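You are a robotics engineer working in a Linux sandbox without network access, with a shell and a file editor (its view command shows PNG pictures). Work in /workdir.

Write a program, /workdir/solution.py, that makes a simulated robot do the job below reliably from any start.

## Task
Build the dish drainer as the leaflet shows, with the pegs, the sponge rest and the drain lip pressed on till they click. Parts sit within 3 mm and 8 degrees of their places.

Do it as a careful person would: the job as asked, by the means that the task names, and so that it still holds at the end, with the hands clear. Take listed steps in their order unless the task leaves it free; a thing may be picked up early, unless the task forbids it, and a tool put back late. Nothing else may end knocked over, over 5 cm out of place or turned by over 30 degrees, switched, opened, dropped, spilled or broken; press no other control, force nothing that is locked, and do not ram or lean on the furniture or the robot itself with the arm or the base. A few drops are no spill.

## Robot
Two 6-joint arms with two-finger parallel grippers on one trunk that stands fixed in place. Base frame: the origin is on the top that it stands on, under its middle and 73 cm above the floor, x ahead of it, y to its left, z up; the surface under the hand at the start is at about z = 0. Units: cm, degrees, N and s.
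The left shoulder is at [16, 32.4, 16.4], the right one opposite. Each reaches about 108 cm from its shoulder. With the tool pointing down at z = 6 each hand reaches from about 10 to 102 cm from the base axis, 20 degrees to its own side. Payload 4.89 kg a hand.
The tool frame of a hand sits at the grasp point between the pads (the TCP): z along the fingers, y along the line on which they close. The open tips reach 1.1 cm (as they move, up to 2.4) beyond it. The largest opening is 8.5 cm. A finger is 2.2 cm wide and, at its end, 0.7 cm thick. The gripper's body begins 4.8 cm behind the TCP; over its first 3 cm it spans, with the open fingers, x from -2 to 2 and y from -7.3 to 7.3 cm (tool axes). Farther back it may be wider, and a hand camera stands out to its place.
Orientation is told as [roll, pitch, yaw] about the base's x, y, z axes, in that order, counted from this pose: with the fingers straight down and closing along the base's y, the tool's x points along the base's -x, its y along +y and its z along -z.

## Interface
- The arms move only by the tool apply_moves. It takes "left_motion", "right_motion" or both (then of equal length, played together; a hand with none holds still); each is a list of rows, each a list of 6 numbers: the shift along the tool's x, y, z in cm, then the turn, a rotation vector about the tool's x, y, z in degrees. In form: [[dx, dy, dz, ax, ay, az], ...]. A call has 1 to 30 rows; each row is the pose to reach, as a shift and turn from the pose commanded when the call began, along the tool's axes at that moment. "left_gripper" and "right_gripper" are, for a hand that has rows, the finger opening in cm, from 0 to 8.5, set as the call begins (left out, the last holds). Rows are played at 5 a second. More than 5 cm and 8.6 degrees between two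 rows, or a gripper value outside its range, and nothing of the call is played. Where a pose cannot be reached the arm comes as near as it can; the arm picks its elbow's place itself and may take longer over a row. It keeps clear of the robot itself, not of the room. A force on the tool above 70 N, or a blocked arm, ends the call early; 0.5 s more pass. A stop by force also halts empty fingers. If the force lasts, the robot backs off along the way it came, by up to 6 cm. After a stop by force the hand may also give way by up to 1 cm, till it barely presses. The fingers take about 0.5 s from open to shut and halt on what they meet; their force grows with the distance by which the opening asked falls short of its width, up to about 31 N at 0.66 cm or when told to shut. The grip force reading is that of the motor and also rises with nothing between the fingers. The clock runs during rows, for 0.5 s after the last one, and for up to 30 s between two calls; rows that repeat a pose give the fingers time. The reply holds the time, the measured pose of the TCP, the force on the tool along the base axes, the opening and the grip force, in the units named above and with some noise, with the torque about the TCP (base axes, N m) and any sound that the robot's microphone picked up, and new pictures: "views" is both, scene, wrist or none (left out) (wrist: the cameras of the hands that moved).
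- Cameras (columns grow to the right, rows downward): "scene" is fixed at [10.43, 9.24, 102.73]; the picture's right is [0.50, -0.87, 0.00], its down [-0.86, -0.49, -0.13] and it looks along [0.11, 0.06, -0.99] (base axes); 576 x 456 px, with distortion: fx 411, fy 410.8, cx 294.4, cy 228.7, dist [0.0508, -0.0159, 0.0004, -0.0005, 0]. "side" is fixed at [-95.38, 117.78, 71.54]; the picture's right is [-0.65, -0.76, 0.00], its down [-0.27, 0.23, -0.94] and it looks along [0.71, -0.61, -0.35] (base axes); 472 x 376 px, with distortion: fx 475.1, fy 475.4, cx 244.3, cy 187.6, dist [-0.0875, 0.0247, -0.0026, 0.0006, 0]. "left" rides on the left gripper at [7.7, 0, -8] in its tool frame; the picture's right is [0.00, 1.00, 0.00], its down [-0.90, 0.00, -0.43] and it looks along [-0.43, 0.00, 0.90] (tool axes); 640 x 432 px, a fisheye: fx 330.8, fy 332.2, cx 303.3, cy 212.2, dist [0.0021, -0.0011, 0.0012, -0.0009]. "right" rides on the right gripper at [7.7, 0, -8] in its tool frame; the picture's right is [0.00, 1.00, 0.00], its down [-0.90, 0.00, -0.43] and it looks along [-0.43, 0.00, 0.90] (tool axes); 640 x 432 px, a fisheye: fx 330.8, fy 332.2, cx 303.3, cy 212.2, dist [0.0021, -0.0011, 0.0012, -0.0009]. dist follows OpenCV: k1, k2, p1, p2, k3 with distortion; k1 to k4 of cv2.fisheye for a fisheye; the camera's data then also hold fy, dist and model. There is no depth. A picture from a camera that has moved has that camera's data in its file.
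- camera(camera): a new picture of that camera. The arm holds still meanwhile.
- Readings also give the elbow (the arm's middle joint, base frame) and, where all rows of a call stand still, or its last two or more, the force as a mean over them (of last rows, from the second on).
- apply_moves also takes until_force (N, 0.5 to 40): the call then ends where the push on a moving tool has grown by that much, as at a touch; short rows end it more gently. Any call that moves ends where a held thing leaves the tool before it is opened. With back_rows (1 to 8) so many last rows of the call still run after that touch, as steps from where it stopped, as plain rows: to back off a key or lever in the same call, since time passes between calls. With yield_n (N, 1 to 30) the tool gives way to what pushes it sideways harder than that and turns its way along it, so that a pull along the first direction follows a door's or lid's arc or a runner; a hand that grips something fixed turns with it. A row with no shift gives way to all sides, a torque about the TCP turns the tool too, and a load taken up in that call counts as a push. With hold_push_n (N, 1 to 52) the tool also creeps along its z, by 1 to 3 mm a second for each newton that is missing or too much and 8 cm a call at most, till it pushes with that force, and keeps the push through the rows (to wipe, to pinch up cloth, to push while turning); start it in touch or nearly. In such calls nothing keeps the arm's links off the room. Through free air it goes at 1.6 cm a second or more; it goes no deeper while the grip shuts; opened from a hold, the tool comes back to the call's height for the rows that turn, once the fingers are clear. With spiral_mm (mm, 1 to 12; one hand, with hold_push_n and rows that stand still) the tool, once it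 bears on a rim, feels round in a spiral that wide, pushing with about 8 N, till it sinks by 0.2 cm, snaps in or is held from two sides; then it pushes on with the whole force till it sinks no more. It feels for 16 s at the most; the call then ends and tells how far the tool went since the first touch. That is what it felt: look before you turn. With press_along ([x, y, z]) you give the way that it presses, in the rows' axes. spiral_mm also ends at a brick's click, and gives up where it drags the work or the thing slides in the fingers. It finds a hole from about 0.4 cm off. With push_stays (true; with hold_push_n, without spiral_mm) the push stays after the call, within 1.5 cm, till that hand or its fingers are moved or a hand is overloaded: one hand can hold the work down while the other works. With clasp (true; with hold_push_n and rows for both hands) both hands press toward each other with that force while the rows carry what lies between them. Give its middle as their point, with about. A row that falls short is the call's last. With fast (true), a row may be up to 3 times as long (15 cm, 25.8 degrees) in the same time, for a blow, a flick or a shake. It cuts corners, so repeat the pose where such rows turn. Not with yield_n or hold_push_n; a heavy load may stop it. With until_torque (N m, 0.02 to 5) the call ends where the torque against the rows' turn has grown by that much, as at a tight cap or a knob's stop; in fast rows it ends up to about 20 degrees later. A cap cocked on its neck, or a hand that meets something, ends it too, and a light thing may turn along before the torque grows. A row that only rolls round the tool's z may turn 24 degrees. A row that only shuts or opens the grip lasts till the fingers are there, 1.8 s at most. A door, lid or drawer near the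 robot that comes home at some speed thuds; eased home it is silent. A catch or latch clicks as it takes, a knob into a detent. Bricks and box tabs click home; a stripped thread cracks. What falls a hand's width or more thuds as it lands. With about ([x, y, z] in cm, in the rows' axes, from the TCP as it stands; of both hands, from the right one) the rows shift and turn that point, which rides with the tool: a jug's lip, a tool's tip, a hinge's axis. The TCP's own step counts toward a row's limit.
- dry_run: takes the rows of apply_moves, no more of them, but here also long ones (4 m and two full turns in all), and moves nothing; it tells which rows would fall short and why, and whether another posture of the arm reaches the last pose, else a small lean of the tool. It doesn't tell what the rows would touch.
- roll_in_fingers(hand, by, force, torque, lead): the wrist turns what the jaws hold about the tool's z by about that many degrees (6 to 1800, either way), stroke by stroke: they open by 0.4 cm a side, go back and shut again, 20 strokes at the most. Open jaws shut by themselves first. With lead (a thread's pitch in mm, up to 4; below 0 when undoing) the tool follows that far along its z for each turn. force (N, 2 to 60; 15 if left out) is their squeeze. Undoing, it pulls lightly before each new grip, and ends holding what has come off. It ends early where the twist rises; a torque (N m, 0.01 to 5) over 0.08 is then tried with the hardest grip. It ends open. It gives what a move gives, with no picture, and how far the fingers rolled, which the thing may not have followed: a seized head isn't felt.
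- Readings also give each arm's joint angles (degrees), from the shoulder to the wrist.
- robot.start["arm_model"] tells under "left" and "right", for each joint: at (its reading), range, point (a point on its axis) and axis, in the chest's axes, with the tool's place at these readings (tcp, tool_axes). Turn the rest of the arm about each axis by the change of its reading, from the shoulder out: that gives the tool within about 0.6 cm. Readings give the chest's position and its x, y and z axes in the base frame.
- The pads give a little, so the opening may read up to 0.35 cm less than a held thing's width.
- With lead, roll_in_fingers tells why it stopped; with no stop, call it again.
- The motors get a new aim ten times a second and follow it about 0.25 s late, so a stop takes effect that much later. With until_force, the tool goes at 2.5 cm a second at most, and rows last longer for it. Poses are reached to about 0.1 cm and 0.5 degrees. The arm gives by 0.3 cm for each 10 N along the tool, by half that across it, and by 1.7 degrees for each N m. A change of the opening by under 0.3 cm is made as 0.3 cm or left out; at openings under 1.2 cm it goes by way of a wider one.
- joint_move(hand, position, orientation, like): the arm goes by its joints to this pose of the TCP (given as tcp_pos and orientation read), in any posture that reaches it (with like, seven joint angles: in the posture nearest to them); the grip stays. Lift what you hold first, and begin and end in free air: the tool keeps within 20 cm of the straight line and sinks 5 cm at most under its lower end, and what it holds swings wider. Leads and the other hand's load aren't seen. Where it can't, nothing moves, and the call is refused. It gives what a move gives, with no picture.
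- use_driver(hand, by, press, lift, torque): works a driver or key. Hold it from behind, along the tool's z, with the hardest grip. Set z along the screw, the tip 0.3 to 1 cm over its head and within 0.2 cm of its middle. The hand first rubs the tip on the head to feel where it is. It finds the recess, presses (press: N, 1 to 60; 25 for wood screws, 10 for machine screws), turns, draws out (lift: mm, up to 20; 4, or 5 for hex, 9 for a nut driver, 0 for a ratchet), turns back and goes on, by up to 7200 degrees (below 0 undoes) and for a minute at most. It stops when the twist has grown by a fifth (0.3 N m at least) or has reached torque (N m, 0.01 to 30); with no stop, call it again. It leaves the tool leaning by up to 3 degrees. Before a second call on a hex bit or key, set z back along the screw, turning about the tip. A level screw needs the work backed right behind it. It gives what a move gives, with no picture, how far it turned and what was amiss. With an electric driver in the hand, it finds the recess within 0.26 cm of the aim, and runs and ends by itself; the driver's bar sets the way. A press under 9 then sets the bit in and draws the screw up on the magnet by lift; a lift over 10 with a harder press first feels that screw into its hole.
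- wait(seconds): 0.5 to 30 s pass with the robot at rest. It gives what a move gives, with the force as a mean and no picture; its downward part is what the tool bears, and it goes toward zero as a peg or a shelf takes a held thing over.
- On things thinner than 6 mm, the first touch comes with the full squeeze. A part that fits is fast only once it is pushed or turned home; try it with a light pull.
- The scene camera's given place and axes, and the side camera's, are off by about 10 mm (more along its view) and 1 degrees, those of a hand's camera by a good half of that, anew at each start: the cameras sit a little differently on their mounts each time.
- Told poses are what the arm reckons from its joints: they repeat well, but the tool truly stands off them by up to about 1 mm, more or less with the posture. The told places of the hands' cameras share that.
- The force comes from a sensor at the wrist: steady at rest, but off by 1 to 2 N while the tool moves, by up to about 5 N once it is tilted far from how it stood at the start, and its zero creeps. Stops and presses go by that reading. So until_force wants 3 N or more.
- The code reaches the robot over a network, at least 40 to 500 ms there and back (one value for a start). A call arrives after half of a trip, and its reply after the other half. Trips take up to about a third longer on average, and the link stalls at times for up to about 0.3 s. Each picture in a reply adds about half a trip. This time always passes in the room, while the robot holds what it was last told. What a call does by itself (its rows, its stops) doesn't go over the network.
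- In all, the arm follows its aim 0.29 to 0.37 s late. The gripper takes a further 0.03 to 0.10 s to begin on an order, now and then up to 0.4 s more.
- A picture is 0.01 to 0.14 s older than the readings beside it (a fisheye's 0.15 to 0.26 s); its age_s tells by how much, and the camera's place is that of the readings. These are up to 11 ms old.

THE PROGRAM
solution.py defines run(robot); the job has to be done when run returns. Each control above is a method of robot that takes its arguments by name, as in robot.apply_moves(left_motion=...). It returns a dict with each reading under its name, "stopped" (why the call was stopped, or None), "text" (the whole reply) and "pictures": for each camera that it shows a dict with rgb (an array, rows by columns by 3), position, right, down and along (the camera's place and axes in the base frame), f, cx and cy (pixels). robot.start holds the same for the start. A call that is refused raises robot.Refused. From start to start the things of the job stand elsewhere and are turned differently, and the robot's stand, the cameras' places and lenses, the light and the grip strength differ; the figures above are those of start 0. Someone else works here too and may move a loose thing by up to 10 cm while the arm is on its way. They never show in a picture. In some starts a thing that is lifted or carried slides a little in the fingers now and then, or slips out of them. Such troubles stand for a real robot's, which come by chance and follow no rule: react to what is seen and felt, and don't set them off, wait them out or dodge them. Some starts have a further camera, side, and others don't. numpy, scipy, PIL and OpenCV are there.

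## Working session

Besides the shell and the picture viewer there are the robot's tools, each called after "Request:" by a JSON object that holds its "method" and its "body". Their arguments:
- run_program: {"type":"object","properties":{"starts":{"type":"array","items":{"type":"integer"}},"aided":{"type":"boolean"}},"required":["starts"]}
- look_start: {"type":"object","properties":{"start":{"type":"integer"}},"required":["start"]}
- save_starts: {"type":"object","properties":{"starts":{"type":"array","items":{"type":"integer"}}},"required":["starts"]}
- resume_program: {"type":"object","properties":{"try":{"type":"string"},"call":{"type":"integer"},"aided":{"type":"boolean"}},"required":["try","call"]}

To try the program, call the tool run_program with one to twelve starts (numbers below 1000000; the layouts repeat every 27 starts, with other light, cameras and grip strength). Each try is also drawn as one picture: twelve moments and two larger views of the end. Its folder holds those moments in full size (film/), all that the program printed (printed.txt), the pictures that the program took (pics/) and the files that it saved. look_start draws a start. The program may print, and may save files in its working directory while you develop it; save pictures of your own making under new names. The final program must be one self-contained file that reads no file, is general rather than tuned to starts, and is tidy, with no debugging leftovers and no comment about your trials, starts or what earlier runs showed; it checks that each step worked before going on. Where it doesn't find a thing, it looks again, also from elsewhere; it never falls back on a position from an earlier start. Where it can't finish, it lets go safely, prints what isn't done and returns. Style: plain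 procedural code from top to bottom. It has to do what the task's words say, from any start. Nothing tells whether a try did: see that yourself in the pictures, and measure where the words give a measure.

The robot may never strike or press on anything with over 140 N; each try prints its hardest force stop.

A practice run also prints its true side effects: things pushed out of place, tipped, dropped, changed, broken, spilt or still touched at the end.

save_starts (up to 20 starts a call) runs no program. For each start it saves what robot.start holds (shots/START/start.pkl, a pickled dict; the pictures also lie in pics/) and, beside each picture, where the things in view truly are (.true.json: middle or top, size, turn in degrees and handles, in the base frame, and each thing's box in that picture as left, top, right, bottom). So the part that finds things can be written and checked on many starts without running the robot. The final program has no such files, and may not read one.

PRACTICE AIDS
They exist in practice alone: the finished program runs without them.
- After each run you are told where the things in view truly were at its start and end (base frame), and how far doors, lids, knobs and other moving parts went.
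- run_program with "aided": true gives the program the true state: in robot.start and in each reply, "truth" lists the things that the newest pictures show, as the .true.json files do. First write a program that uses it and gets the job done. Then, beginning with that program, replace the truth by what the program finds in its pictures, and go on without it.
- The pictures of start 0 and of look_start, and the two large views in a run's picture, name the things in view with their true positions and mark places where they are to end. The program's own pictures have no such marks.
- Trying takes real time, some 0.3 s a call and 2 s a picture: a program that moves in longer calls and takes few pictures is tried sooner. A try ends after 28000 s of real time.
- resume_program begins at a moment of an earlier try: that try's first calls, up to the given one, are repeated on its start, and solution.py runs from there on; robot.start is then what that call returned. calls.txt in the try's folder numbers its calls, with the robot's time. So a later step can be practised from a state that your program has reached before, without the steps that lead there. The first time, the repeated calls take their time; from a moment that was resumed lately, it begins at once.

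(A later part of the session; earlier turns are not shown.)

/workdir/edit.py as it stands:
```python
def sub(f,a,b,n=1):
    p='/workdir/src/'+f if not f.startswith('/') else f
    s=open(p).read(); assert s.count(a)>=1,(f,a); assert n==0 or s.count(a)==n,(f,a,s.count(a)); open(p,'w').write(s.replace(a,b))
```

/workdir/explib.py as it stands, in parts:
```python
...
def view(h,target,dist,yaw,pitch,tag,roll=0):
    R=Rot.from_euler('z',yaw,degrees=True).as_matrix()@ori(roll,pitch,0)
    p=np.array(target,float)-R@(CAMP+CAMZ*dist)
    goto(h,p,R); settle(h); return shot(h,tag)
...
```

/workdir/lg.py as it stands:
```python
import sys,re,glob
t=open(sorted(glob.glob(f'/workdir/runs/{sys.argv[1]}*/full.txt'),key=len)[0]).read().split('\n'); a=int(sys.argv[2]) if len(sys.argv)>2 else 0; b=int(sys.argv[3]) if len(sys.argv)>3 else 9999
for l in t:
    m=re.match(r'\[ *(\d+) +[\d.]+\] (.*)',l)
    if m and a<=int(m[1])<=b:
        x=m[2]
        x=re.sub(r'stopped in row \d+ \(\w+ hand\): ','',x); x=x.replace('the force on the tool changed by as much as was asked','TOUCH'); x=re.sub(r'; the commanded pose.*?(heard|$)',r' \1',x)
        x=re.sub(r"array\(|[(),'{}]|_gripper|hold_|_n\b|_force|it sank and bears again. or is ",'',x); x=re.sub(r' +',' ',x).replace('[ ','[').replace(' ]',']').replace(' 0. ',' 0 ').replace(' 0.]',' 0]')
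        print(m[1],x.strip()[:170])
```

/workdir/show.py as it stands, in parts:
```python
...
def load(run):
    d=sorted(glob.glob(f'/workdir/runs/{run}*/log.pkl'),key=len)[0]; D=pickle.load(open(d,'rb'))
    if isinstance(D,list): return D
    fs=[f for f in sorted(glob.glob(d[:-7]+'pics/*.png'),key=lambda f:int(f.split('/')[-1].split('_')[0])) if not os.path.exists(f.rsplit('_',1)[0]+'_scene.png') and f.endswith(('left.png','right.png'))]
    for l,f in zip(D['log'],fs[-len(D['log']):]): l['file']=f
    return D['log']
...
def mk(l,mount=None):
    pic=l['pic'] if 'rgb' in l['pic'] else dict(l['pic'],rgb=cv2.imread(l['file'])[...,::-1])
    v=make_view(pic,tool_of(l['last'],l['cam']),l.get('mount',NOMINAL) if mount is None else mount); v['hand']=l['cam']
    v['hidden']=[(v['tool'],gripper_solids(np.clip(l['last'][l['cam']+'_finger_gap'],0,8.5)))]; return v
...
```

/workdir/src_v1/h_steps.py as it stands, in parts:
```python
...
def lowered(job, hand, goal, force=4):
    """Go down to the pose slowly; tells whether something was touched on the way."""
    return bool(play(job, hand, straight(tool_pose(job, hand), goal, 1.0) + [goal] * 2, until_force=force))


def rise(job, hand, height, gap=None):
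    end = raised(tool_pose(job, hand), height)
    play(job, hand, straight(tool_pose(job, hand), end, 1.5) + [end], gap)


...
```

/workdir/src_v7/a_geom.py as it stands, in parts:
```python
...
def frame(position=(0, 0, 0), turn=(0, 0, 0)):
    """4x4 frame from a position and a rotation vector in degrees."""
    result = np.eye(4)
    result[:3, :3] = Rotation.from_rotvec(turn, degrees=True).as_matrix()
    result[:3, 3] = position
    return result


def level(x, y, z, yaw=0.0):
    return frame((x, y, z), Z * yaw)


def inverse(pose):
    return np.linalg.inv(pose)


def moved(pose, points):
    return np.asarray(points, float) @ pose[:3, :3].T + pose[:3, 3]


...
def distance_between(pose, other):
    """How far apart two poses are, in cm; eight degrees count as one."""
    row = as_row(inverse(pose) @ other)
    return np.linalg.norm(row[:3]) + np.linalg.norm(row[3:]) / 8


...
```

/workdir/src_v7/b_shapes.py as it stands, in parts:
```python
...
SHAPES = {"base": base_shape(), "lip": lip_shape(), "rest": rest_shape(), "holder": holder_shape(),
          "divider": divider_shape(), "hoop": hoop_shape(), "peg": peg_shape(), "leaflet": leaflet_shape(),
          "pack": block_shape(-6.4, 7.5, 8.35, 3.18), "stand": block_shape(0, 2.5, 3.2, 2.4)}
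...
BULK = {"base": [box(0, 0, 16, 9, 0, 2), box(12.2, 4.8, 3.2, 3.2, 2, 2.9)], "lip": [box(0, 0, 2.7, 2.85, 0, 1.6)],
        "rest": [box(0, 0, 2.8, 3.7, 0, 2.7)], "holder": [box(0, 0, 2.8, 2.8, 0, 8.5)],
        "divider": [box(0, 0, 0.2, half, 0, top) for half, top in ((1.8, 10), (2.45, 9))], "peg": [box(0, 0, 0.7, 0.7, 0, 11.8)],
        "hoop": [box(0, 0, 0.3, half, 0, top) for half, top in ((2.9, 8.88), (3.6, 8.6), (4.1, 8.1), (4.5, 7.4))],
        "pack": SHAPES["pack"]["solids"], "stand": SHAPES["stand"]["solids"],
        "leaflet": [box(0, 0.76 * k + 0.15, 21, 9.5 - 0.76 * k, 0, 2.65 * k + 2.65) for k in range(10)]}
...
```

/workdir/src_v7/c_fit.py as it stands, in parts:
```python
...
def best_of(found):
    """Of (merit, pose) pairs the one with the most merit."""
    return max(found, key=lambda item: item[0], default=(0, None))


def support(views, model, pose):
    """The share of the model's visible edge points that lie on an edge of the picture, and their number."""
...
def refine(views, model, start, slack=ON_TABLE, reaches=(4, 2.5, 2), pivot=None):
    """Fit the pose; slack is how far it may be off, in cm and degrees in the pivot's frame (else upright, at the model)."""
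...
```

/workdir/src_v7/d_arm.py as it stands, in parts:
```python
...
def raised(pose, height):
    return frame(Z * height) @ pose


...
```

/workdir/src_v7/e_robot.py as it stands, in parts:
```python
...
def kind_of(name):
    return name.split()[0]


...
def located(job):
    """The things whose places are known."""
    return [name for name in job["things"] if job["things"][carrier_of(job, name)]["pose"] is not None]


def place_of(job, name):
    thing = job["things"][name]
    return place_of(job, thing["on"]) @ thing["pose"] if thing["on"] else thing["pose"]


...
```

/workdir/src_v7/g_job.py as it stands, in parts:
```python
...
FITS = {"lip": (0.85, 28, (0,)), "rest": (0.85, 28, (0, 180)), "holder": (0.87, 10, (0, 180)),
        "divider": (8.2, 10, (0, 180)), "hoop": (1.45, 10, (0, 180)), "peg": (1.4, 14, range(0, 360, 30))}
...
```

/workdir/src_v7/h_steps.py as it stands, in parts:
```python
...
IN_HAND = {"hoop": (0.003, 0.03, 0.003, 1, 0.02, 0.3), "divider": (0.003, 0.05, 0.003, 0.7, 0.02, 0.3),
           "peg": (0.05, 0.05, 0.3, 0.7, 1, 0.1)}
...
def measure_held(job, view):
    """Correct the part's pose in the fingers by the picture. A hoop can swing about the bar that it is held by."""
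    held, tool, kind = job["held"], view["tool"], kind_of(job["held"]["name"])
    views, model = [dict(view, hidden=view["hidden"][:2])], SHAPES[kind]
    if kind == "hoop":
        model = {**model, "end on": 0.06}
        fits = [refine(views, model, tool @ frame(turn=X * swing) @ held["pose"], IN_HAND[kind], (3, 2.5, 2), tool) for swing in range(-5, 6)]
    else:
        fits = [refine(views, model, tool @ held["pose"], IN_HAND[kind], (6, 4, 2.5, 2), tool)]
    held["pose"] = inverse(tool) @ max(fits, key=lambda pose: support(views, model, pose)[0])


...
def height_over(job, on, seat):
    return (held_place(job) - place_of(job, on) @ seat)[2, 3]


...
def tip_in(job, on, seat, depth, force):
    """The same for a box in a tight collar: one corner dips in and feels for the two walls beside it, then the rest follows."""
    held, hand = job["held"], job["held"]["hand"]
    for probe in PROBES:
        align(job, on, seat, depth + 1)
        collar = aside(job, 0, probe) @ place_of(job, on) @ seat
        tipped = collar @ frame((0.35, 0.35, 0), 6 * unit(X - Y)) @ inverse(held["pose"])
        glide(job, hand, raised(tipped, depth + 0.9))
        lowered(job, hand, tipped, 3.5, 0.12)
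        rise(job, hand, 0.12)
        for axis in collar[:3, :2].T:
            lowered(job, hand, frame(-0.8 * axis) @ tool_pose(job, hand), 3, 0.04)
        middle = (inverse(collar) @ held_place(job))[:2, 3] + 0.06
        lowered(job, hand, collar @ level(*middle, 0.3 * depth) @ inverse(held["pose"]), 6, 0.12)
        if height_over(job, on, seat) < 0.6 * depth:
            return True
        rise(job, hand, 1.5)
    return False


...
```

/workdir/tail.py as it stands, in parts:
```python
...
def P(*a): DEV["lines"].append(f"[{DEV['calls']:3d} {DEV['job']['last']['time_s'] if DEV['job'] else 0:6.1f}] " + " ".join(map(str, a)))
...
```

View /workdir/v/a.png

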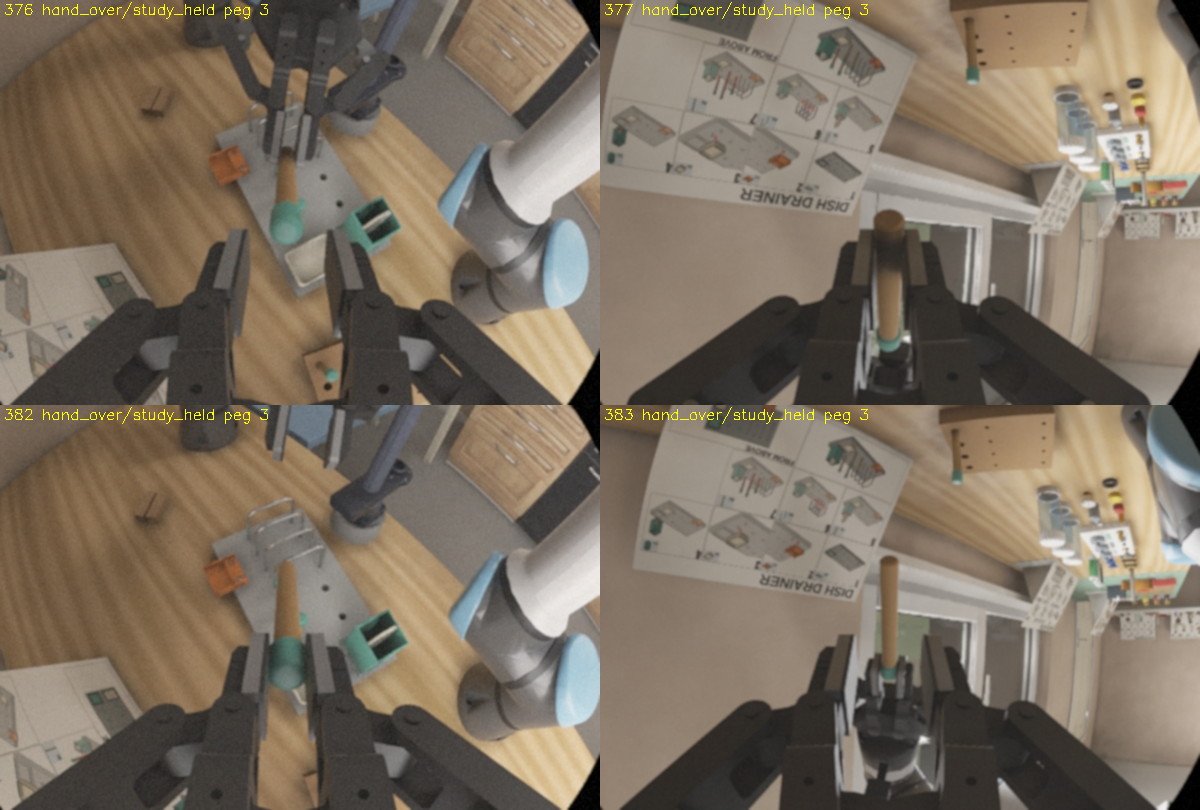

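```bash
cd /workdir && python lg.py 029_start13 370 470 | grep -v "held\|TRUE" | cut -c1-150 | head -48; sed -n '/^def outline/,/^def misfit/p' src/a_geom.py; sed -n '/^def misfit/,$p' src/a_geom.py | head -12
```

```text
370 study [0.22 0.01 -0.11 0.29 -5.04 -0.56] true-mid [[-0.01 -0.06 0.23] 47] tilt 47.0
374 locate base True [22.49 18.37 0 -171.52 0] moved [0.02 0.05 0.02] sup 0.71 128
377 r until: 4 p [21.51 22.48 14.38] F [-0.3 -0.1 0.5] gap 1.55 | OUT-OF-REACH 94.3 -61.5] right_elbow: [13.41 -23.2 53.79] right hand out of reach ap
378 r push: 14 spiral_mm: 3 p [21.51 22.48 14.38] F [-0.36 -0.09 0.45] gap 1.55 | OUT-OF-REACH 94.3 -61.5] right_elbow: [13.41 -23.2 53.79] right hand
380 locate base True [22.49 18.39 0 -171.41 0] moved [-0. -0.02 0.11] sup 0.67 127
383 r until: 4 p [21.51 22.49 14.42] F [-0.3 0.0 0.6] gap 1.55 | OUT-OF-REACH 94.3 -61.5] right_elbow: [13.4 -23.2 53.77] right hand out of reach appr
384 r push: 14 spiral_mm: 3 p [21.53 22.48 14.2] F [-0.33 0.01 0.48] gap 1.55 | OUT-OF-REACH 94.3 -61.5] right_elbow: [13.5 -23.19 53.79] right hand o
386 locate base True [22.51 18.38 0 -171.35 0] moved [-0.02 0.02 0.07] sup 0.71 128
389 r until: 4 p [21.36 22.78 14.88] F [-0.4 -0.1 0.5] gap 1.55 | OUT-OF-REACH 94.3 -61.3] right_elbow: [13.41 -23.2 53.8] right hand out of reach app
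390 r push: 14 spiral_mm: 3 p [21.34 22.8 14.29] F [-0.43 -0.27 0.04] gap 1.55 | OUT-OF-REACH 4 94.3 -61.3] right_elbow: [13.5 -23.0 53.7] right hand 
392 locate base True [22.45 18.36 0 -171.37 0] moved [0.06 0.01 -0.02] sup 0.71 126
395 r until: 4 p [21.65 22.2 14.06] F [-0.5 -0.1 0.3] gap 1.55 | OUT-OF-REACH 94.3 -61.7] right_elbow: [13.49 -23.3 53.91] right hand out of reach app
396 r push: 14 spiral_mm: 3 p [21.66 22.22 14.02] F [-0.68 -0.02 4.0] gap 1.55 | OUT-OF-REACH 94.3 -61.7] right_elbow: [13.49 -23.3 53.8] right hand o
398 locate base True [22.48 18.38 0 -171.43 0] moved [-0.03 -0.01 -0.06] sup 0.72 127
400 r p [21.23 22.7 15.21] F [-0.1 -0.5 -0.1] gap 1.55 | OUT-OF-REACH 94.4 -61.2] right_elbow: [13.2 -23.52 54.0] right hand out of reach approached a
401 r until: 4 p [21.26 22.69 15.09] F [-0.1 -0.1 -0.2] gap 1.55 | OUT-OF-REACH 94.4 -61.2] right_elbow: [13.2 -23.4 53.89] right hand out of reach ap
402 r push: 14 spiral_mm: 3 p [21.29 22.7 14.47] F [-0.48 -0.37 0.29] gap 1.55 | OUT-OF-REACH 94.4 -61.2] right_elbow: [13.3 -23.19 53.8] right hand o
404 locate base True [22.48 18.38 0 -171.45 0] moved [0. -0. -0.02] sup 0.70 127
407 r until: 4 p [21.85 21.97 14.05] F [-0.2 0.1 1.2] gap 1.55 | TOUCH
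408 r push: 14 spiral_mm: 3 p [21.91 21.72 13.84] F [-0.42 -0.09 7.76] gap 1.52 | OUT-OF-REACH 94.4 -59.5] right_elbow: [13.4 -23.71 54.09] right hand
410 locate base True [22.47 18.4 0 -171.33 0] moved [0.01 -0.03 0.12] sup 0.65 129
412 r p [21.39 22.61 15.0] F [-0.2 -0.6 0.1] gap 1.52 | OUT-OF-REACH 94.7 -61.0] right_elbow: [13.39 -23.11 53.79] right hand out of reach approached 
413 r until: 4 p [21.32 22.69 15.01] F [0.0 -0.5 -0.1] gap 1.52 | OUT-OF-REACH 94.7 -60.9] right_elbow: [13.28 -23.1 53.81] right hand out of reach ap
414 r push: 14 spiral_mm: 3 p [21.32 22.69 15.01] F [-0.19 -0.49 -0.23] gap 1.52 | OUT-OF-REACH 94.7 -60.9] right_elbow: [13.28 -23.1 53.81] right han
416 locate base True [22.47 18.4 0 -171.4 0] moved [-0. 0 -0.07] sup 0.70 128
419 r until: 4 p [21.99 21.82 13.82] F [-0.3 0.1 0.8] gap 1.52 | TOUCH
420 r push: 14 spiral_mm: 3 p [22.27 21.92 13.71] F [-0.36 -0.05 7.78] gap 1.52 | OUT-OF-REACH 94.9 -60.6] right_elbow: [13.71 -23.18 53.7] right hand
421 TROUBLE peg 3 in insert the peg 3 does not go in
421 >> recover cpu 270
424 find base 0.52 [22.5 18.36 0 -171.46 0]
424 >> aim_anew cpu 273
429 study [0.44 0.06 -0.65 0.2 -6.54 -0.23] true-mid [[-0.05 0.03 -0.1] 7] tilt 6.6
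431 ===== peg 3 cpu 279
434 locate base True [22.48 18.41 0 -171.48 0] moved [0.01 -0.05 -0.02] sup 0.73 137
437 r until: 4 p [21.78 22.74 13.09] F [-0.7 -0.1 -2.2] gap 1.52 | TOUCH
439 r push: 14 p [21.76 22.88 12.24] F [-0.61 -0.41 12.94] gap 1.52 |
442 locate base True [22.49 18.39 0 -171.47 0] moved [-0. 0.03 0.01] sup 0.77 142
442 sitting peg 3 0.81 [-0. 0.02 0.03 0.6 -0.43 -0.01]
442 ===== peg 4 cpu 282
444 pick peg 4 left lean 0 w 1.6 cost 1.5
446 locate pack True [33.01 47.33 0 -76.63 0] moved [-0.02 -0.02 -0.07] sup 0.66 166
448 l until: 6 p [34.26 42.08 12.77] F [0.13 0.91 0.33] gap 3.07 |
449 locate pack True [33.02 47.32 0 -76.62 0] moved [0.01 0.01 0.01] sup 0.55 157
450 l left: 0.0 p [34.27 42.08 12.78] F [0.02 0.81 0.83] gap 1.52 |
453 locate base True [22.51 18.45 0 -171.51 0] moved [-0.04 -0.06 -0.04] sup 0.66 118
456 l until: 4 p [16.18 21.52 13.74] F [0.4 0.2 -2.0] gap 1.52 | TOUCH
458 l push: 14 p [16.33 21.44 12.93] F [-0.02 0.6 12.6] gap 1.52 |
461 locate base True [22.48 18.44 0 -171.55 0] moved [0.03 -0. -0.05] sup 0.80 123
def outline(view, model, pose):
    """The model's edge points that the view shows, with their pixels and the normals there."""
    edges = model["edges"]
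    eye = moved(inverse(pose), view["camera"][:3, 3])
    sight = unit(eye - edges[:, :3])
    across = np.cross(edges[:, 3:6], sight)
    points = edges[:, :3] + edges[:, 9:] * unit(across)
    seen = ((edges[:, 6:9] * sight).sum(1) >= 0) & (np.linalg.norm(across, axis=1) > model.get("end on", 0.2))
    seen &= ~blocked(points, eye, model["solids"]) & unhidden(view, moved(pose, points))
    pixels = project(view, moved(pose, points[seen]))
    along = unit(project(view, moved(pose, points[seen] + 0.02 * edges[seen, 3:6])) - pixels)
    return points[seen], pixels, along[:, ::-1] * (1, -1), np.flatnonzero(seen)


def match_edges(view, model, pose, reach):
    """For each visible model point the nearest clear edge in the picture, within reach pixels."""
    points, pixels, normals, index = outline(view, model, pose)
    if not len(points):
        return points, normals, np.zeros(0), np.zeros(0), index
    steps = np.arange(-reach - 1, reach + 1.01, 0.5)
    grid = pixels[:, None] + normals[:, None] * steps[:, None]
    along = normals[:, None, ::-1] * (1, -1)
    profile = sum(sample(view["image"], grid + side * along) for side in (-1.5, 0, 1.5)) / 3
    slope = np.linalg.norm(profile[:, 2:] - profile[:, :-2], axis=-1) / (profile.mean((1, 2))[:, None] + 25)
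    peaks = (slope[:, 1:-1] >= slope[:, :-2]) & (slope[:, 1:-1] >= slope[:, 2:])
    merit = peaks * np.sqrt(slope[:, 1:-1]) * np.exp(-0.6 * (steps[2:-2] / reach) ** 2)
    best, each = merit.argmax(1) + 1, np.arange(len(points))
    before, top, after = (slope[each, best + k] for k in (-1, 0, 1))
    offset = steps[best + 1] + 0.25 * np.clip((before - after) / (before - 2 * top + after - 1e-9), -1, 1)
    weight = np.clip((top - 0.02) / 0.08, 0, 1) * (merit.max(1) > 0)
    return points, normals, (pixels * normals).sum(1) + offset, weight, index


def misfit(view, matches, pose):
def misfit(view, matches, pose):
    points, normals, targets = matches[:3]
    return (project(view, moved(pose, points)) * normals).sum(1) - targets
```

```bash
cd /workdir && sed -n '/^def box_gaps/,/^def ball_gaps/p;/^def clearance/,$p' src/d_arm.py; sed -n '/^def veiled/,/^def [a-z]*_*leaflet/p' src/f_find.py | head -60
```

```text
def box_gaps(centres, radii, obstacles):
    least = np.full(len(centres), np.inf)
    for pose, solids in obstacles:
        local = moved(inverse(pose), centres)
        for low, high in solids:
            beyond = np.maximum(low - local, local - high)
            distances = np.linalg.norm(np.maximum(beyond, 0), axis=-1) + np.minimum(beyond.max(-1), 0)
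            least = np.minimum(least, (distances - radii).min(1))
    return least


def whole_arm(hand, tools, balls):
    """Centres and radii of the balls that cover the arm and then the given ones on its tool; and the arm's slack."""
    arm = arm_model(hand, tools)
    return np.concatenate([arm["centres"], carried_along(tools, balls)], 1), np.r_[arm["radii"], balls[:, 3]], arm["slack"]


def clearance(hand, tools, gap, obstacles, other_tool, load=NO_LOAD):
def clearance(hand, tools, gap, obstacles, other_tool, load=NO_LOAD):
    """For each tool pose, how much room the arm, its gripper and its load have (cm; below zero: none)."""
    """For each tool pose, how much room the arm, its gripper and its load have (cm; below zero: none)."""
    balls = np.r_[gripper_balls(gap), load]
    balls = np.r_[gripper_balls(gap), load]
    centres, radii, slack = whole_arm(hand, np.array(tools), balls)
    centres, radii, slack = whole_arm(hand, np.array(tools), balls)
    hand_part = slice(-len(balls) - 3, None)
    hand_part = slice(-len(balls) - 3, None)
    return np.min([slack, box_gaps(centres[:, 3:], radii[3:], obstacles), (centres[..., 2] - radii)[:, 3:].min(1),
    return np.min([slack, box_gaps(centres[:, 3:], radii[3:], obstacles), (centres[..., 2] - radii)[:, 3:].min(1),
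                   ball_gaps(centres[:, hand_part], radii[hand_part], centres[:, :11], radii[:11]),
                   ball_gaps(centres[:, hand_part], radii[hand_part], centres[:, :11], radii[:11]),
                   ball_gaps(centres, radii, *whole_arm(other_hand(hand), other_tool[None], gripper_balls(8.5))[:2]) - 0.5], axis=0)
                   ball_gaps(centres, radii, *whole_arm(other_hand(hand), other_tool[None], gripper_balls(8.5))[:2]) - 0.5], axis=0)




def other_hand(hand):
def other_hand(hand):
    return HANDS[hand == "left"]
    return HANDS[hand == "left"]




def straight(start, end, step=4.4):
def straight(start, end, step=4.4):
    """Poses from start (left out) to end, each within one row of the last."""
    """Poses from start (left out) to end, each within one row of the last."""
    turn = Rotation.from_matrix(end[:3, :3] @ start[:3, :3].T).as_rotvec(degrees=True)
    turn = Rotation.from_matrix(end[:3, :3] @ start[:3, :3].T).as_rotvec(degrees=True)
    shift = end[:3, 3] - start[:3, 3]
    shift = end[:3, 3] - start[:3, 3]
    count = int(np.ceil(max(np.linalg.norm(shift) / step, np.linalg.norm(turn) / 7.8, 1)))
    count = int(np.ceil(max(np.linalg.norm(shift) / step, np.linalg.norm(turn) / 7.8, 1)))
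    return [turned(frame(shift * t) @ start, turn * t) for t in np.arange(1, count + 1) / count]
    return [turned(frame(shift * t) @ start, turn * t) for t in np.arange(1, count + 1) / count]




def turned(pose, turn):
def turned(pose, turn):
    """The pose turned where it stands, about the base's axes."""
    """The pose turned where it stands, about the base's axes."""
    return frame(pose[:3, 3], turn) @ frame(-pose[:3, 3]) @ pose
    return frame(pose[:3, 3], turn) @ frame(-pose[:3, 3]) @ pose




def raised(pose, height):
def raised(pose, height):
    return frame(Z * height) @ pose
    return frame(Z * height) @ pose




def backed(tool, distance):
def backed(tool, distance):
    """The tool pose drawn back as straight up as the plane of its pads allows."""
    """The tool pose drawn back as straight up as the plane of its pads allows."""
    return frame(distance * unit(Z - tool[2, 1] * tool[:3, 1])) @ tool
    return frame(distance * unit(Z - tool[2, 1] * tool[:3, 1])) @ tool




def crossing(hand, start, end, bow):
def crossing(hand, start, end, bow):
    """A way between two poses that keeps the last joint in its range; bow 0 is straight, 1 an arc round the arm's foot."""
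    """A way between two poses that keeps the last joint in its range; bow 0 is straight, 1 an arc round the arm's foot."""
    a, b = start[:3, 3] - FEET[hand], end[:3, 3] - FEET[hand]
    a, b = start[:3, 3] - FEET[hand], end[:3, 3] - FEET[hand]
    bearings = [np.arctan2(p[1], p[0]) for p in (a, b)]
    bearings = [np.arctan2(p[1], p[0]) for p in (a, b)]
    rolls = arm_model(hand, np.array([start, end]))["roll"]
    rolls = arm_model(hand, np.array([start, end]))["roll"]
    wanted = np.degrees(bearings[1] - bearings[0]) - (rolls[1] - rolls[0])
    wanted = np.degrees(bearings[1] - bearings[0]) - (rolls[1] - rolls[0])
    across = [np.degrees(np.arctan2(pose[1, 1], pose[0, 1])) for pose in (start, end)]
    across = [np.degrees(np.arctan2(pose[1, 1], pose[0, 1])) for pose in (start, end)]
    spin = wanted + wrapped(across[1] - across[0] - wanted)
    spin = wanted + wrapped(across[1] - across[0] - wanted)
    rest = Rotation.from_matrix(turned(end, -Z * spin)[:3, :3] @ start[:3, :3].T).as_rotvec(degrees=True)
    rest = Rotation.from_matrix(turned(end, -Z * spin)[:3, :3] @ start[:3, :3].T).as_rotvec(degrees=True)
    t = np.linspace(0, 1, 60)
    t = np.linspace(0, 1, 60)
    bearing, out = np.interp(t, (0, 1), bearings), np.interp(t, (0, 1), [np.hypot(*p[:2]) for p in (a, b)])
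    bearing, out = np.interp(t, (0, 1), bearings), np.interp(t, (0, 1), [np.hypot(*p[:2]) for p in (a, b)])
    points = a + np.outer(t, b - a)
    points = a + np.outer(t, b - a)
    points[:, :2] += bow * (np.c_[out * np.cos(bearing), out * np.sin(bearing)] - points[:, :2])
    points[:, :2] += bow * (np.c_[out * np.cos(bearing), out * np.sin(bearing)] - points[:, :2])
    pace = np.linalg.norm(np.diff(points, axis=0), axis=1).max() * 59
    pace = np.linalg.norm(np.diff(points, axis=0), axis=1).max() * 59
    count = int(np.ceil(max(pace / 4.4, (abs(spin) + np.linalg.norm(rest)) / 7.8, 1)))
    count = int(np.ceil(max(pace / 4.4, (abs(spin) + np.linalg.norm(rest)) / 7.8, 1)))
    way = []
    way = []
    for share in np.arange(1, count + 1) / count:
    for share in np.arange(1, count + 1) / count:
        pose = turned(turned(start, rest * share), Z * spin * share)
        pose = turned(turned(start, rest * share), Z * spin * share)
        pose[:3, 3] = FEET[hand] + [np.interp(share, t, column) for column in points.T]
        pose[:3, 3] = FEET[hand] + [np.interp(share, t, column) for column in points.T]
        way.append(pose)
        way.append(pose)
    return way
    return way




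def route(hand, start, end, gap, obstacles, other_tool, load=NO_LOAD):
def route(hand, start, end, gap, obstacles, other_tool, load=NO_LOAD):
    """The lowest way up, across and down that passes things at a good distance, else the best; with the room that it lacks."""
    """The lowest way up, across and down that passes things at a good distance, else the best; with the room that it lacks."""
    def room(poses):
    def room(poses):
        return clearance(hand, poses, gap, obstacles, other_tool, load).min()
        return clearance(hand, poses, gap, obstacles, other_tool, load).min()


    needed, enough, balls = min(0, room([start])), min(1.5, room([start, end]) - 0.05), np.r_[gripper_balls(gap), load]
    needed, enough, balls = min(0, room([start])), min(1.5, room([start, end]) - 0.05), np.r_[gripper_balls(gap), load]
    low, high = sorted((start[2, 3], end[2, 3]))
    low, high = sorted((start[2, 3], end[2, 3]))
    heights = [(height, height) for height in high + np.array([0, 2, 4, 6, 8, 11, 14, 20, 28])]
    heights = [(height, height) for height in high + np.array([0, 2, 4, 6, 8, 11, 14, 20, 28])]
    heights[1:1] = [(max(start[2, 3], height), max(end[2, 3], height)) for height in np.arange(low + 8, high, 12)]
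    heights[1:1] = [(max(start[2, 3], height), max(end[2, 3], height)) for height in np.arange(low + 8, high, 12)]
    heights += [(height, height) for height in np.r_[np.arange(low + 8, high, 8), low + 5, low + 2] if height < high]
    heights += [(height, height) for height in np.r_[np.arange(low + 8, high, 8), low + 5, low + 2] if height < high]
    found = []
    found = []
    for leaving, arriving in heights:
    for leaving, arriving in heights:
        first, last = raised(start, leaving - start[2, 3]), raised(end, arriving - end[2, 3])
        first, last = raised(start, leaving - start[2, 3]), raised(end, arriving - end[2, 3])
        for bow in (0, 1, 0.5, 1.6):
        for bow in (0, 1, 0.5, 1.6):
            across = np.array([first] + crossing(hand, first, last, bow))
            across = np.array([first] + crossing(hand, first, last, bow))
            way = straight(start, first) + list(across) + [last] + straight(last, end) + [end]
            way = straight(start, first) + list(across) + [last] + straight(last, end) + [end]
            smooth = np.abs(np.diff(arm_model(hand, np.array([start] + way))["roll"])).max() < 90
            smooth = np.abs(np.diff(arm_model(hand, np.array([start] + way))["roll"])).max() < 90
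            least = room(way) if smooth else -99
            least = room(way) if smooth else -99
            passing = box_gaps(carried_along(np.r_[across, (across[1:] + across[:-1]) / 2], balls), balls[:, 3], obstacles)
            passing = box_gaps(carried_along(np.r_[across, (across[1:] + across[:-1]) / 2], balls), balls[:, 3], obstacles)
            fault = 100 * max(enough - least, 0) + (np.maximum(2.5 - passing, 0) ** 2).sum()
            fault = 100 * max(enough - least, 0) + (np.maximum(2.5 - passing, 0) ** 2).sum()
            if fault == 0:
            if fault == 0:
                return needed - least, way
                return needed - least, way
            found.append((-fault - 0.02 * leaving, (needed - least, way)))
            found.append((-fault - 0.02 * leaving, (needed - least, way)))
    return best_of(found)[1]
    return best_of(found)[1]
def veiled(job, view, name):
    """The view, knowing that the robot and the other things hide some of it."""
    others = [other for other in located(job) if name not in (other, job["things"][other]["on"])]
    return dict(view, hidden=view["hidden"] + [(np.eye(4), FIXTURES)]
                + [(place_of(job, other), SHAPES[kind_of(other)]["solids"] or BULK[other] * (other == "leaflet")) for other in others])


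def echoes(name, pose):
    """The pose, and those with which it is easily confused: the pack looks much the same one place along its row."""
    return [pose @ level(x, 0, 0) for x in ((0, -3.6, 3.6) if name == "pack" else (0,))]


def find(job, name, views):
    """The best match for a thing anywhere in the views, as (merit, pose)."""
    colour, height, size, radius, step, symmetry, turn = SIGNS[name]
    (model, patches), others = ensemble(job, name), obstacles(job, [name, *riders(job, name), *LOOSE[1:], "divider"])

    def judged(view, pose):
        inside, around = colour_shares(view, colour, [moved(pose, patch) for patch in patches])
        free = name == "pack" or box_gaps(moved(pose, [[Z]]), 0, others)[0] > 0.5
        whole = in_picture(view, project(view, moved(pose, model["edges"][:, :3]))).mean()
        return support([view], model, pose)[0] * (inside - around) * np.sqrt(whole) * (1 if free else 0.5), pose

    found = []
    for view in views:
        merit, best = best_of(judged(view, pose) for seed in seeds(view, colour, height, size)[:3 if size > 10 else 8]
                              for _, pose in search(view, model, level(*seed[:2], 0), radius, np.arange(0, symmetry, turn), step, keep=2))
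        if merit > 0.1:
            found += [judged(view, refine([view], model, pose)) for pose in echoes(name, best)]
    return best_of(found)


def find_leaflet(views):
```

```bash
cd /workdir && grep -H "not where it was\|ribs cannot\|has moved" runs/*/printed.txt | sed 's/printed.txt//; s/runs.//' | cut -c1-110 | grep -v 029_start19; sed -n '/^def find_leaflet/,$p' src/f_find.py
```

```text
011_start11/:    raise Trouble("the base is not where it was")
011_start11/:<run_path>.Trouble: the base is not where it was
011_start11/:[ 25  114.0] TROUBLE None in calibrate_camera the base is not where it was
011_start6/:    raise Trouble("the base is not where it was")
011_start6/:<run_path>.Trouble: the base is not where it was
011_start6/:[ 36  154.9] TROUBLE None in calibrate_camera the base is not where it was
011_start9/:    raise Trouble("the base is not where it was")
011_start9/:<run_path>.Trouble: the base is not where it was
011_start9/:[ 36  148.3] TROUBLE None in calibrate_camera the base is not where it was
012_start9/:[ 89  293.0] TROUBLE holder in pick the holder is not where it was
012_start9/:[101  329.2] TROUBLE holder in pick the holder is not where it was
013_start14/:[303  884.8] TROUBLE peg 3 in align the base is not where it was
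013_start14/:[318  918.2] TROUBLE peg 4 in align the base is not where it was
013_start2/:    raise Trouble("the base is not where it was")
013_start2/:<run_path>.Trouble: the base is not where it was
013_start2/:[ 24   90.2] TROUBLE None in calibrate_camera the base is not where it was
013_start9/:[ 54  176.3] TROUBLE rest in pick the rest is not where it was
019_start17/:[ 77  247.8] TROUBLE holder in inspect_holder the holder's ribs cannot be seen
021_start5/:[ 39  170.3] TROUBLE lip in pick the lip is not where it was
025_start5/:[ 86  284.5] TROUBLE holder in inspect_holder the holder's ribs cannot be seen
025_start7/:[ 76  336.6] TROUBLE rest in pick the rest is not where it was
029_start1/:[ 86  326.2] TROUBLE rest in pick the rest is not where it was
029_start16/:[119  397.4] TROUBLE holder in inspect_holder the holder's ribs cannot be seen
def find_leaflet(views):
    """The leaflet stands at the back and faces the robot."""
    found = [match for view in views for y in (-36, -12, 12, 36)
             for match in search(view, SHAPES["leaflet"], level(58, y, 0, -90), 12, np.arange(-30, 31, 2), 0.5, keep=2)]
    return best_of(found)


def recognise(job, names, views, merits):
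    """Note where the views show these things more clearly than so far."""
    for name in [name for name in names if merits.get(name, 0) < 0.5]:
        seen = [veiled(job, dict(view, camera=view["tool"] @ job["mounts"][view["hand"]]), name) for view in views]
        merit, pose = find_leaflet(seen) if name == "leaflet" else find(job, name, seen)
        if merit > merits.get(name, 0.3) and all(merit > merits[other] or np.linalg.norm((place_of(job, other) - pose)[:3, 3]) > 4
                                                 for other in merits):
            merits[name], job["things"][name]["pose"] = merit, pose


def first_looks(job):
    """Views of the table that need no swing of the shoulders, as these could brush things near the arms' feet."""
    views = []
    for hand in HANDS:
        heading = heading_of(job, hand)
        for pitch in (0, 28, -25):
            lack, way = route(hand, tool_pose(job, hand), stance(hand, heading, 35, 50, pitch), 8.5, [], tool_pose(job, other_hand(hand)))
            if lack <= 0 and not play(job, hand, way, 8.5):
                views.append(look(job, hand))
    return views


def survey(job, names, views):
    """Look over the table till these things are found, beginning with the given views; returns those that were not."""
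    merits = {}
    for spots, hand in [((), None)] + [(spots, hand) for spots in LOOKOUTS for hand in HANDS[::-1]]:
        for x, y, z, yaw, pitch in spots:
            views += look_from(job, hand, [level(x, INWARD[hand] * y, z, INWARD[hand] * yaw) @ frame(turn=Y * pitch) @ DOWN])
        recognise(job, names, views, merits)
        if len(merits) == len(names) and min(merits.values()) > (0.38 if hand == "left" else 0.45):
            break
        views = []
    return [name for name in names if name not in merits]


def find_again(job, name, near):
    """Look for a thing that stands on the table, first near that point; tells whether it was found."""
    return not survey(job, [name], look_around(job, near * (1, 1, 0) + 3 * Z, 36, [0], job["busy"]))


def calibrate_camera(job, hand):
    """Look at the base from several sides to learn how the hand's camera really sits; tells whether that worked."""
    base, model, views = place_of(job, "base"), SHAPES["base"], []
    middle = moved(base, (-2, 0, 2))
    for roll, pitch, distance, aside in ((-90, 10, 28, 9), (-25, 25, 35, -9), (-25, 15, 28, 11), (40, 0, 27, -9), (110, 10, 29, 0)):
        ends = [aimed(job, hand, middle, distance + more, roll + turn, pitch + lean) @ frame(Y * aside)
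                for more in (0, 5, 12) for lean in (0, -15, 15, -30) for turn in (0, 20, -20)]
        for view in look_from(job, hand, ends):
            view = veiled(job, view, "base")
            fits = [refine([view], model, pose, np.full(6, 1.5), (5, 4, 2.5, 2)) for height in np.arange(-2, 2.1, 0.8)
                    for _, pose in search(view, model, raised(base, height), 3.5, np.arange(-3, 4), 0.25, keep=1)]
            fit, view["base"] = best_of((support([view], model, pose)[0], pose) for pose in fits)
            views += [view] * int(fit > 0.55)
    if len(views) < 3:
        return False
    mount, base = calibrate(views, job["mounts"][hand], base)
    if min(support([view], model, base)[0] for view in views) < 0.45:
        return False
    job["mounts"][hand], job["things"]["base"]["pose"] = mount, base
    return True


def locate(job, name, view, reach=1.5):
    """Fit a thing near where it was last seen; tells whether it is there. The farther off, the clearer it has to be."""
    view, (model, _), guess = veiled(job, view, name), ensemble(job, name), place_of(job, name)
    found = search(view, model, guess, reach, np.arange(-8, 9, 2), 0.15, keep=3)
    for start in [guess] + echoes(name, best_of(found + [(0, guess)])[1])[1:]:
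        pose = refine([view], model, start, reaches=(6, 4, 2.5, 2))
        found.append((support([view], model, pose)[0], pose))
    merit, pose = best_of((fit - min(0.33 + 0.15 * distance_between(guess, pose), 0.48), pose) for fit, pose in found)
    if merit > 0:
        job["things"][name]["pose"] = pose
    return merit > 0


def ribbing(view, pose):
    """How clearly ribs show in the middle of the holder's inner walls at +y and -y."""
    x, z = np.meshgrid(np.arange(-2, 2.01, 0.05), np.arange(6.4, 7.6, 0.05))
    eye, total = moved(inverse(pose), view["camera"][:3, 3]), 0
    for side in (1, -1):
        wall = moved(pose, np.dstack([x, np.full_like(x, side * 2.38), z]))
        if side * eye[1] < 1.5 and unhidden(view, wall).all():
            profile = np.log(sample(view["image"], project(view, wall)).mean((0, 2)) + 10)[None]
            ripple = np.abs(cv2.GaussianBlur(profile, (0, 0), 1) - cv2.GaussianBlur(profile, (0, 0), 4))[0]
            total += ripple[np.abs(x[0]) < 0.75].mean() - ripple[(np.abs(x[0]) > 0.9) & (np.abs(x[0]) < 1.8)].mean()
    return total
```

```bash
cd /workdir && cat > t42.py <<'EOF'
"""measure_held regression on logged pictures: error of the middle against the truth, old vs new"""
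from show import *
import multiprocessing as mp
def one(run):
    out=[]
    for l in load(run):
        if 'held0' not in l or not l.get('truth'): continue
        k=kind_of(l['name'])
        if k in ('hoop','divider'): continue
        v=mk(l); v['hidden']=v['hidden']*2; b=BULK[k][0]; c=(b[0]+b[1])/2
        job={'held':{'name':l['name'],'pose':l['held0']}}; measure_held(job,v); new=job['held']['pose']
        T=[t for t in l['truth'] if t['name'].endswith(k)]
        if not T: continue
        t=min(T,key=lambda t:np.linalg.norm(t['centre']-moved(v['tool']@new,c)))
        e=[v['tool'][:3,:3].T@(t['centre']-moved(v['tool']@p,c)) for p in (l['held0'],l['held'],new)]
        s=[support([v],SHAPES[k],v['tool']@p)[0] for p in (l['held'],new)]
        out.append((run,l['call'],k,e,s))
    return out
if __name__=='__main__':
    runs=[d.split('/')[-1] for d in sorted(glob.glob('runs/025*')+glob.glob('runs/029*'))]
    with mp.Pool(2) as P: R=sum(P.map(one,runs,1),[])
    print(len(R))
    for r in R:
        if np.linalg.norm(r[3][2]-r[3][1])>0.15 or np.linalg.norm(r[3][2])>0.45: print(r[0],r[1],r[2],*[np.round(x,1) for x in r[3]],np.round(r[4],2))
EOF
python - <<'EOF'
from edit import sub
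sub('h_steps.py','''    """Correct the part's pose in the fingers by the picture. A hoop can swing about the bar that it is held by."""
    held, tool, kind = job["held"], view["tool"], kind_of(job["held"]["name"])
    views, model = [dict(view, hidden=view["hidden"][:2])], SHAPES[kind]
    if kind == "hoop":
        model = {**model, "end on": 0.06}
        fits = [refine(views, model, tool @ frame(turn=X * swing) @ held["pose"], IN_HAND[kind], (3, 2.5, 2), tool) for swing in range(-5, 6)]
    else:
        fits = [refine(views, model, tool @ held["pose"], IN_HAND[kind], (6, 4, 2.5, 2), tool)]
    held["pose"] = inverse(tool) @ max(fits, key=lambda pose: support(views, model, pose)[0])
''','''    """Correct the part's pose in the fingers by the picture. A hoop can swing about its bar, the thicker parts can slide down."""
    held, tool, kind = job["held"], view["tool"], kind_of(job["held"]["name"])
    views, model = [dict(view, hidden=view["hidden"][:2])], SHAPES[kind]
    if kind == "hoop":
        model = {**model, "end on": 0.06}
        fits = [refine(views, model, tool @ frame(turn=X * swing) @ held["pose"], IN_HAND[kind], (3, 2.5, 2), tool) for swing in range(-5, 6)]
    else:
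        fits = [refine(views, model, raised(tool @ held["pose"], -slide), IN_HAND[kind], (6, 4, 2.5, 2), tool)
                for slide in ([0] if kind == "divider" else np.arange(5) * 0.4)]
    merits = [support(views, model, pose)[0] - 0.1 * distance_between(pose, tool @ held["pose"]) * (kind != "hoop") for pose in fits]
    held["pose"] = inverse(tool) @ fits[np.argmax(merits)]
''')
EOF
grep -n "def distance_between" -A4 src/*.py; time python t42.py
```

```text
src/a_geom.py:45:def distance_between(pose, other):
src/a_geom.py-46-    """How far apart two poses are, in cm; eight degrees count as one."""
src/a_geom.py-47-    row = as_row(inverse(pose) @ other)
src/a_geom.py-48-    return np.linalg.norm(row[:3]) + np.linalg.norm(row[3:]) / 8
src/a_geom.py-49-
193
025_start6 224 holder [ 0.1 -0.  -0.1] [0.1 0.  0. ] [ 0.1  0.  -0.2] [0.49 0.6 ]
025_start8 100 holder [0.  0.  0.3] [-0.  -0.   0.2] [-0. -0. -0.] [0.6  0.63]
025_start8 235 holder [ 0.  -0.   0.2] [ 0.  -0.   0.1] [ 0.  -0.  -0.2] [0.54 0.59]
025_start8 295 holder [-0.  -0.  -0.1] [-0.  -0.1  0. ] [ 0.  -0.  -0.2] [0.56 0.59]
025_start8 324 holder [ 0.  -0.1 -0.1] [ 0.  -0.1  0.1] [ 0.1 -0.  -0.2] [0.51 0.57]
025_start9 93 holder [-0.1  0.   0. ] [-0.1 -0.   0.1] [-0.  -0.  -0.3] [0.46 0.54]
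029_start1 100 rest [ 0.3  0.  -0. ] [ 0.2 -0.  -0.1] [ 0.3  0.1 -0.3] [0.36 0.41]
029_start16 138 holder [ 0.  -0.1  1.3] [ 0.1 -0.1  1.3] [ 0.1 -0.1  0.2] [0.32 0.55]
029_start16 147 holder [ 0.  -0.   1.2] [ 0.1 -0.   1.3] [0.1 0.  0.1] [0.31 0.5 ]
029_start16 156 holder [-0.1 -0.1  1.3] [-0.1 -0.2  1.2] [ 0.1 -0.1  0.2] [0.28 0.53]
029_start16 165 holder [-0.1 -0.2  1.1] [-0.1 -0.2  0.9] [ 0.1 -0.1  0.1] [0.31 0.48]
029_start16 174 holder [-0.1 -0.1  0.9] [-0.1 -0.1  0.8] [ 0.1 -0.1  0.2] [0.32 0.46]
029_start16 183 holder [-0.1 -0.1  0.8] [-0.1 -0.1  0.8] [ 0.1 -0.1  0.1] [0.35 0.51]
029_start16 192 holder [-0.  -0.1  0.7] [-0.  -0.1  0.7] [ 0.1 -0.  -0. ] [0.34 0.55]
029_start16 201 holder [-0.1 -0.1  0.7] [-0.1 -0.1  0.5] [ 0. -0. -0.] [0.36 0.63]
029_start19 386 peg [1.  0.1 0.8] [ 1.  -0.   0.8] [ 1.1 -0.   0.6] [0.41 0.46]
029_start19 392 peg [1.1 0.1 0.5] [1.1 0.1 0.3] [1.1 0.1 0.1] [0.44 0.46]
029_start19 398 peg [1.2 0.  0.2] [1.2 0.1 0.3] [1.2 0.1 0.3] [0.44 0.44]
029_start19 404 peg [1.3 0.1 0. ] [1.3 0.  0.1] [1.3 0.  0.1] [0.49 0.49]
029_start19 410 peg [ 1.3  0.1 -0. ] [1.3 0.1 0. ] [1.3 0.1 0. ] [0.43 0.43]
029_start19 416 peg [ 1.5 -0.  -0.2] [ 1.5  0.1 -0.2] [ 1.5  0.1 -0.7] [0.36 0.43]
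029_start19 422 peg [ 1.4  0.1 -0.3] [ 1.4  0.1 -0.2] [ 1.4  0.1 -0.2] [0.41 0.41]
029_start19 428 peg [ 1.5  0.  -0.4] [ 1.5  0.  -0.7] [ 1.5  0.  -0.7] [0.47 0.47]
real	0m22.279s
user	0m41.515s
sys	0m0.326s
```

```bash
cd /workdir && python - <<'EOF'
from edit import sub
sub('h_steps.py','''        fits = [refine(views, model, tool @ frame(turn=X * swing) @ held["pose"], IN_HAND[kind], (3, 2.5, 2), tool) for swing in range(-5, 6)]
    else:
        fits = [refine(views, model, raised(tool @ held["pose"], -slide), IN_HAND[kind], (6, 4, 2.5, 2), tool)
                for slide in ([0] if kind == "divider" else np.arange(5) * 0.4)]
    merits = [support(views, model, pose)[0] - 0.1 * distance_between(pose, tool @ held["pose"]) * (kind != "hoop") for pose in fits]
    held["pose"] = inverse(tool) @ fits[np.argmax(merits)]
''','''        fits = [(0, refine(views, model, tool @ frame(turn=X * swing) @ held["pose"], IN_HAND[kind], (3, 2.5, 2), tool))
                for swing in range(-5, 6)]
    else:
        fits = [(0.12 * (slide > 0), refine(views, model, raised(tool @ held["pose"], -slide), IN_HAND[kind], (6, 4, 2.5, 2), tool))
                for slide in 0.4 * np.arange(1 if kind == "divider" else 5)]
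    held["pose"] = inverse(tool) @ best_of((support(views, model, pose)[0] - doubt, pose) for doubt, pose in fits)[1]
''')
sub('h_steps.py','''        lowered(job, hand, tipped, 3.5, 0.12)
        rise(job, hand, 0.12)
''','''        lowered(job, hand, tipped, 3.5, 0.12)
        rim_height = height_over(job, on, seat)
        rise(job, hand, 0.12)
''')
sub('h_steps.py','''level(*middle, 0.3 * depth) @ inverse(held["pose"]), 6, 0.12)
        if height_over(job, on, seat) < 0.6 * depth:''','''level(*middle, rim_height - 0.7) @ inverse(held["pose"]), 6, 0.12)
        if height_over(job, on, seat) < rim_height - 0.52:''')
EOF
python t42.py | cut -c1-110 | head -12
cat > t43.py <<'EOF'
"""collect the hunts of runs into hunts.pkl"""
from show import *
import re
out=[]
for d in sorted(glob.glob('runs/'+sys.argv[1]+'*')):
    run=d.split('/')[-1]; txt=open(d+'/full.txt').read()
    H=re.findall(r'\[ *(\d+) +[\d.]+\]\s+hunt (\w+(?: \d)?) \[([^\]]*)\] ([\d.]+)',txt)
    if not H: continue
    L=load(run); last=0
    for call,name,spot,merit in H:
        call=int(call); spot=np.array(spot.split(),float); ls=[l for l in L if last<l['call']<=call and l['call']>call-12][-3:]; last=call
        if len(ls)<2 or ls[-1]['state']['things'][name]['pose'] is not None: continue
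        k=kind_of(name); job=ls[-1]['state']
        known=[moved(place_of(job,n),(BULK[k][0][0]+BULK[k][0][1])/2) for n in located(job) if kind_of(n)==k]
        T=[t for l in ls for t in l['truth'] or [] if t['name'].endswith(k) and all(np.linalg.norm(t['centre']-p)>1.2 for p in known)]
        t=T[0] if T else None
        out.append(dict(run=run,call=call,name=name,spot=spot,merit=float(merit),ls=ls,true=t,pos=t is not None and np.abs(t['centre']-spot)[:2].max()<12))
    del L
pickle.dump(out,open('hunts_%s.pkl'%sys.argv[1],'wb'))
print(len(out),sum(o['pos'] for o in out),[(k,sum(o['pos'] for o in out if kind_of(o['name'])==k)) for k in FITS], sum(o['merit']>.3 and not o['pos'] for o in out))
EOF
python t43.py 029; ls -la hunts_029.pkl
```

```text
193
029_start16 138 holder [ 0.  -0.1  1.3] [ 0.1 -0.1  1.3] [ 0.1 -0.1  0.2] [0.32 0.55]
029_start16 147 holder [ 0.  -0.   1.2] [ 0.1 -0.   1.3] [0.1 0.  0.1] [0.31 0.5 ]
029_start16 156 holder [-0.1 -0.1  1.3] [-0.1 -0.2  1.2] [ 0.1 -0.1  0.2] [0.28 0.53]
029_start16 165 holder [-0.1 -0.2  1.1] [-0.1 -0.2  0.9] [ 0.1 -0.1  0.1] [0.31 0.48]
029_start16 174 holder [-0.1 -0.1  0.9] [-0.1 -0.1  0.8] [ 0.2  0.  -0.2] [0.32 0.49]
029_start16 183 holder [-0.1 -0.1  0.8] [-0.1 -0.1  0.8] [ 0.2  0.  -0.4] [0.35 0.52]
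029_start16 192 holder [-0.  -0.1  0.7] [-0.  -0.1  0.7] [ 0.1 -0.  -0. ] [0.34 0.55]
029_start16 201 holder [-0.1 -0.1  0.7] [-0.1 -0.1  0.5] [ 0. -0. -0.] [0.36 0.63]
029_start19 386 peg [1.  0.1 0.8] [ 1.  -0.   0.8] [ 1.  -0.   0.8] [0.41 0.41]
029_start19 392 peg [1.1 0.1 0.5] [1.1 0.1 0.3] [1.1 0.1 0.3] [0.44 0.44]
029_start19 398 peg [1.2 0.  0.2] [1.2 0.1 0.3] [1.2 0.1 0.3] [0.44 0.44]
479 68 [('lip', np.int64(2)), ('rest', 0), ('holder', 0), ('divider', 0), ('hoop', np.int64(21)), ('peg', np.int64(45))] 135
-rw-r--r-- 1 agent agent 14003316 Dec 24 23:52 hunts_029.pkl
```

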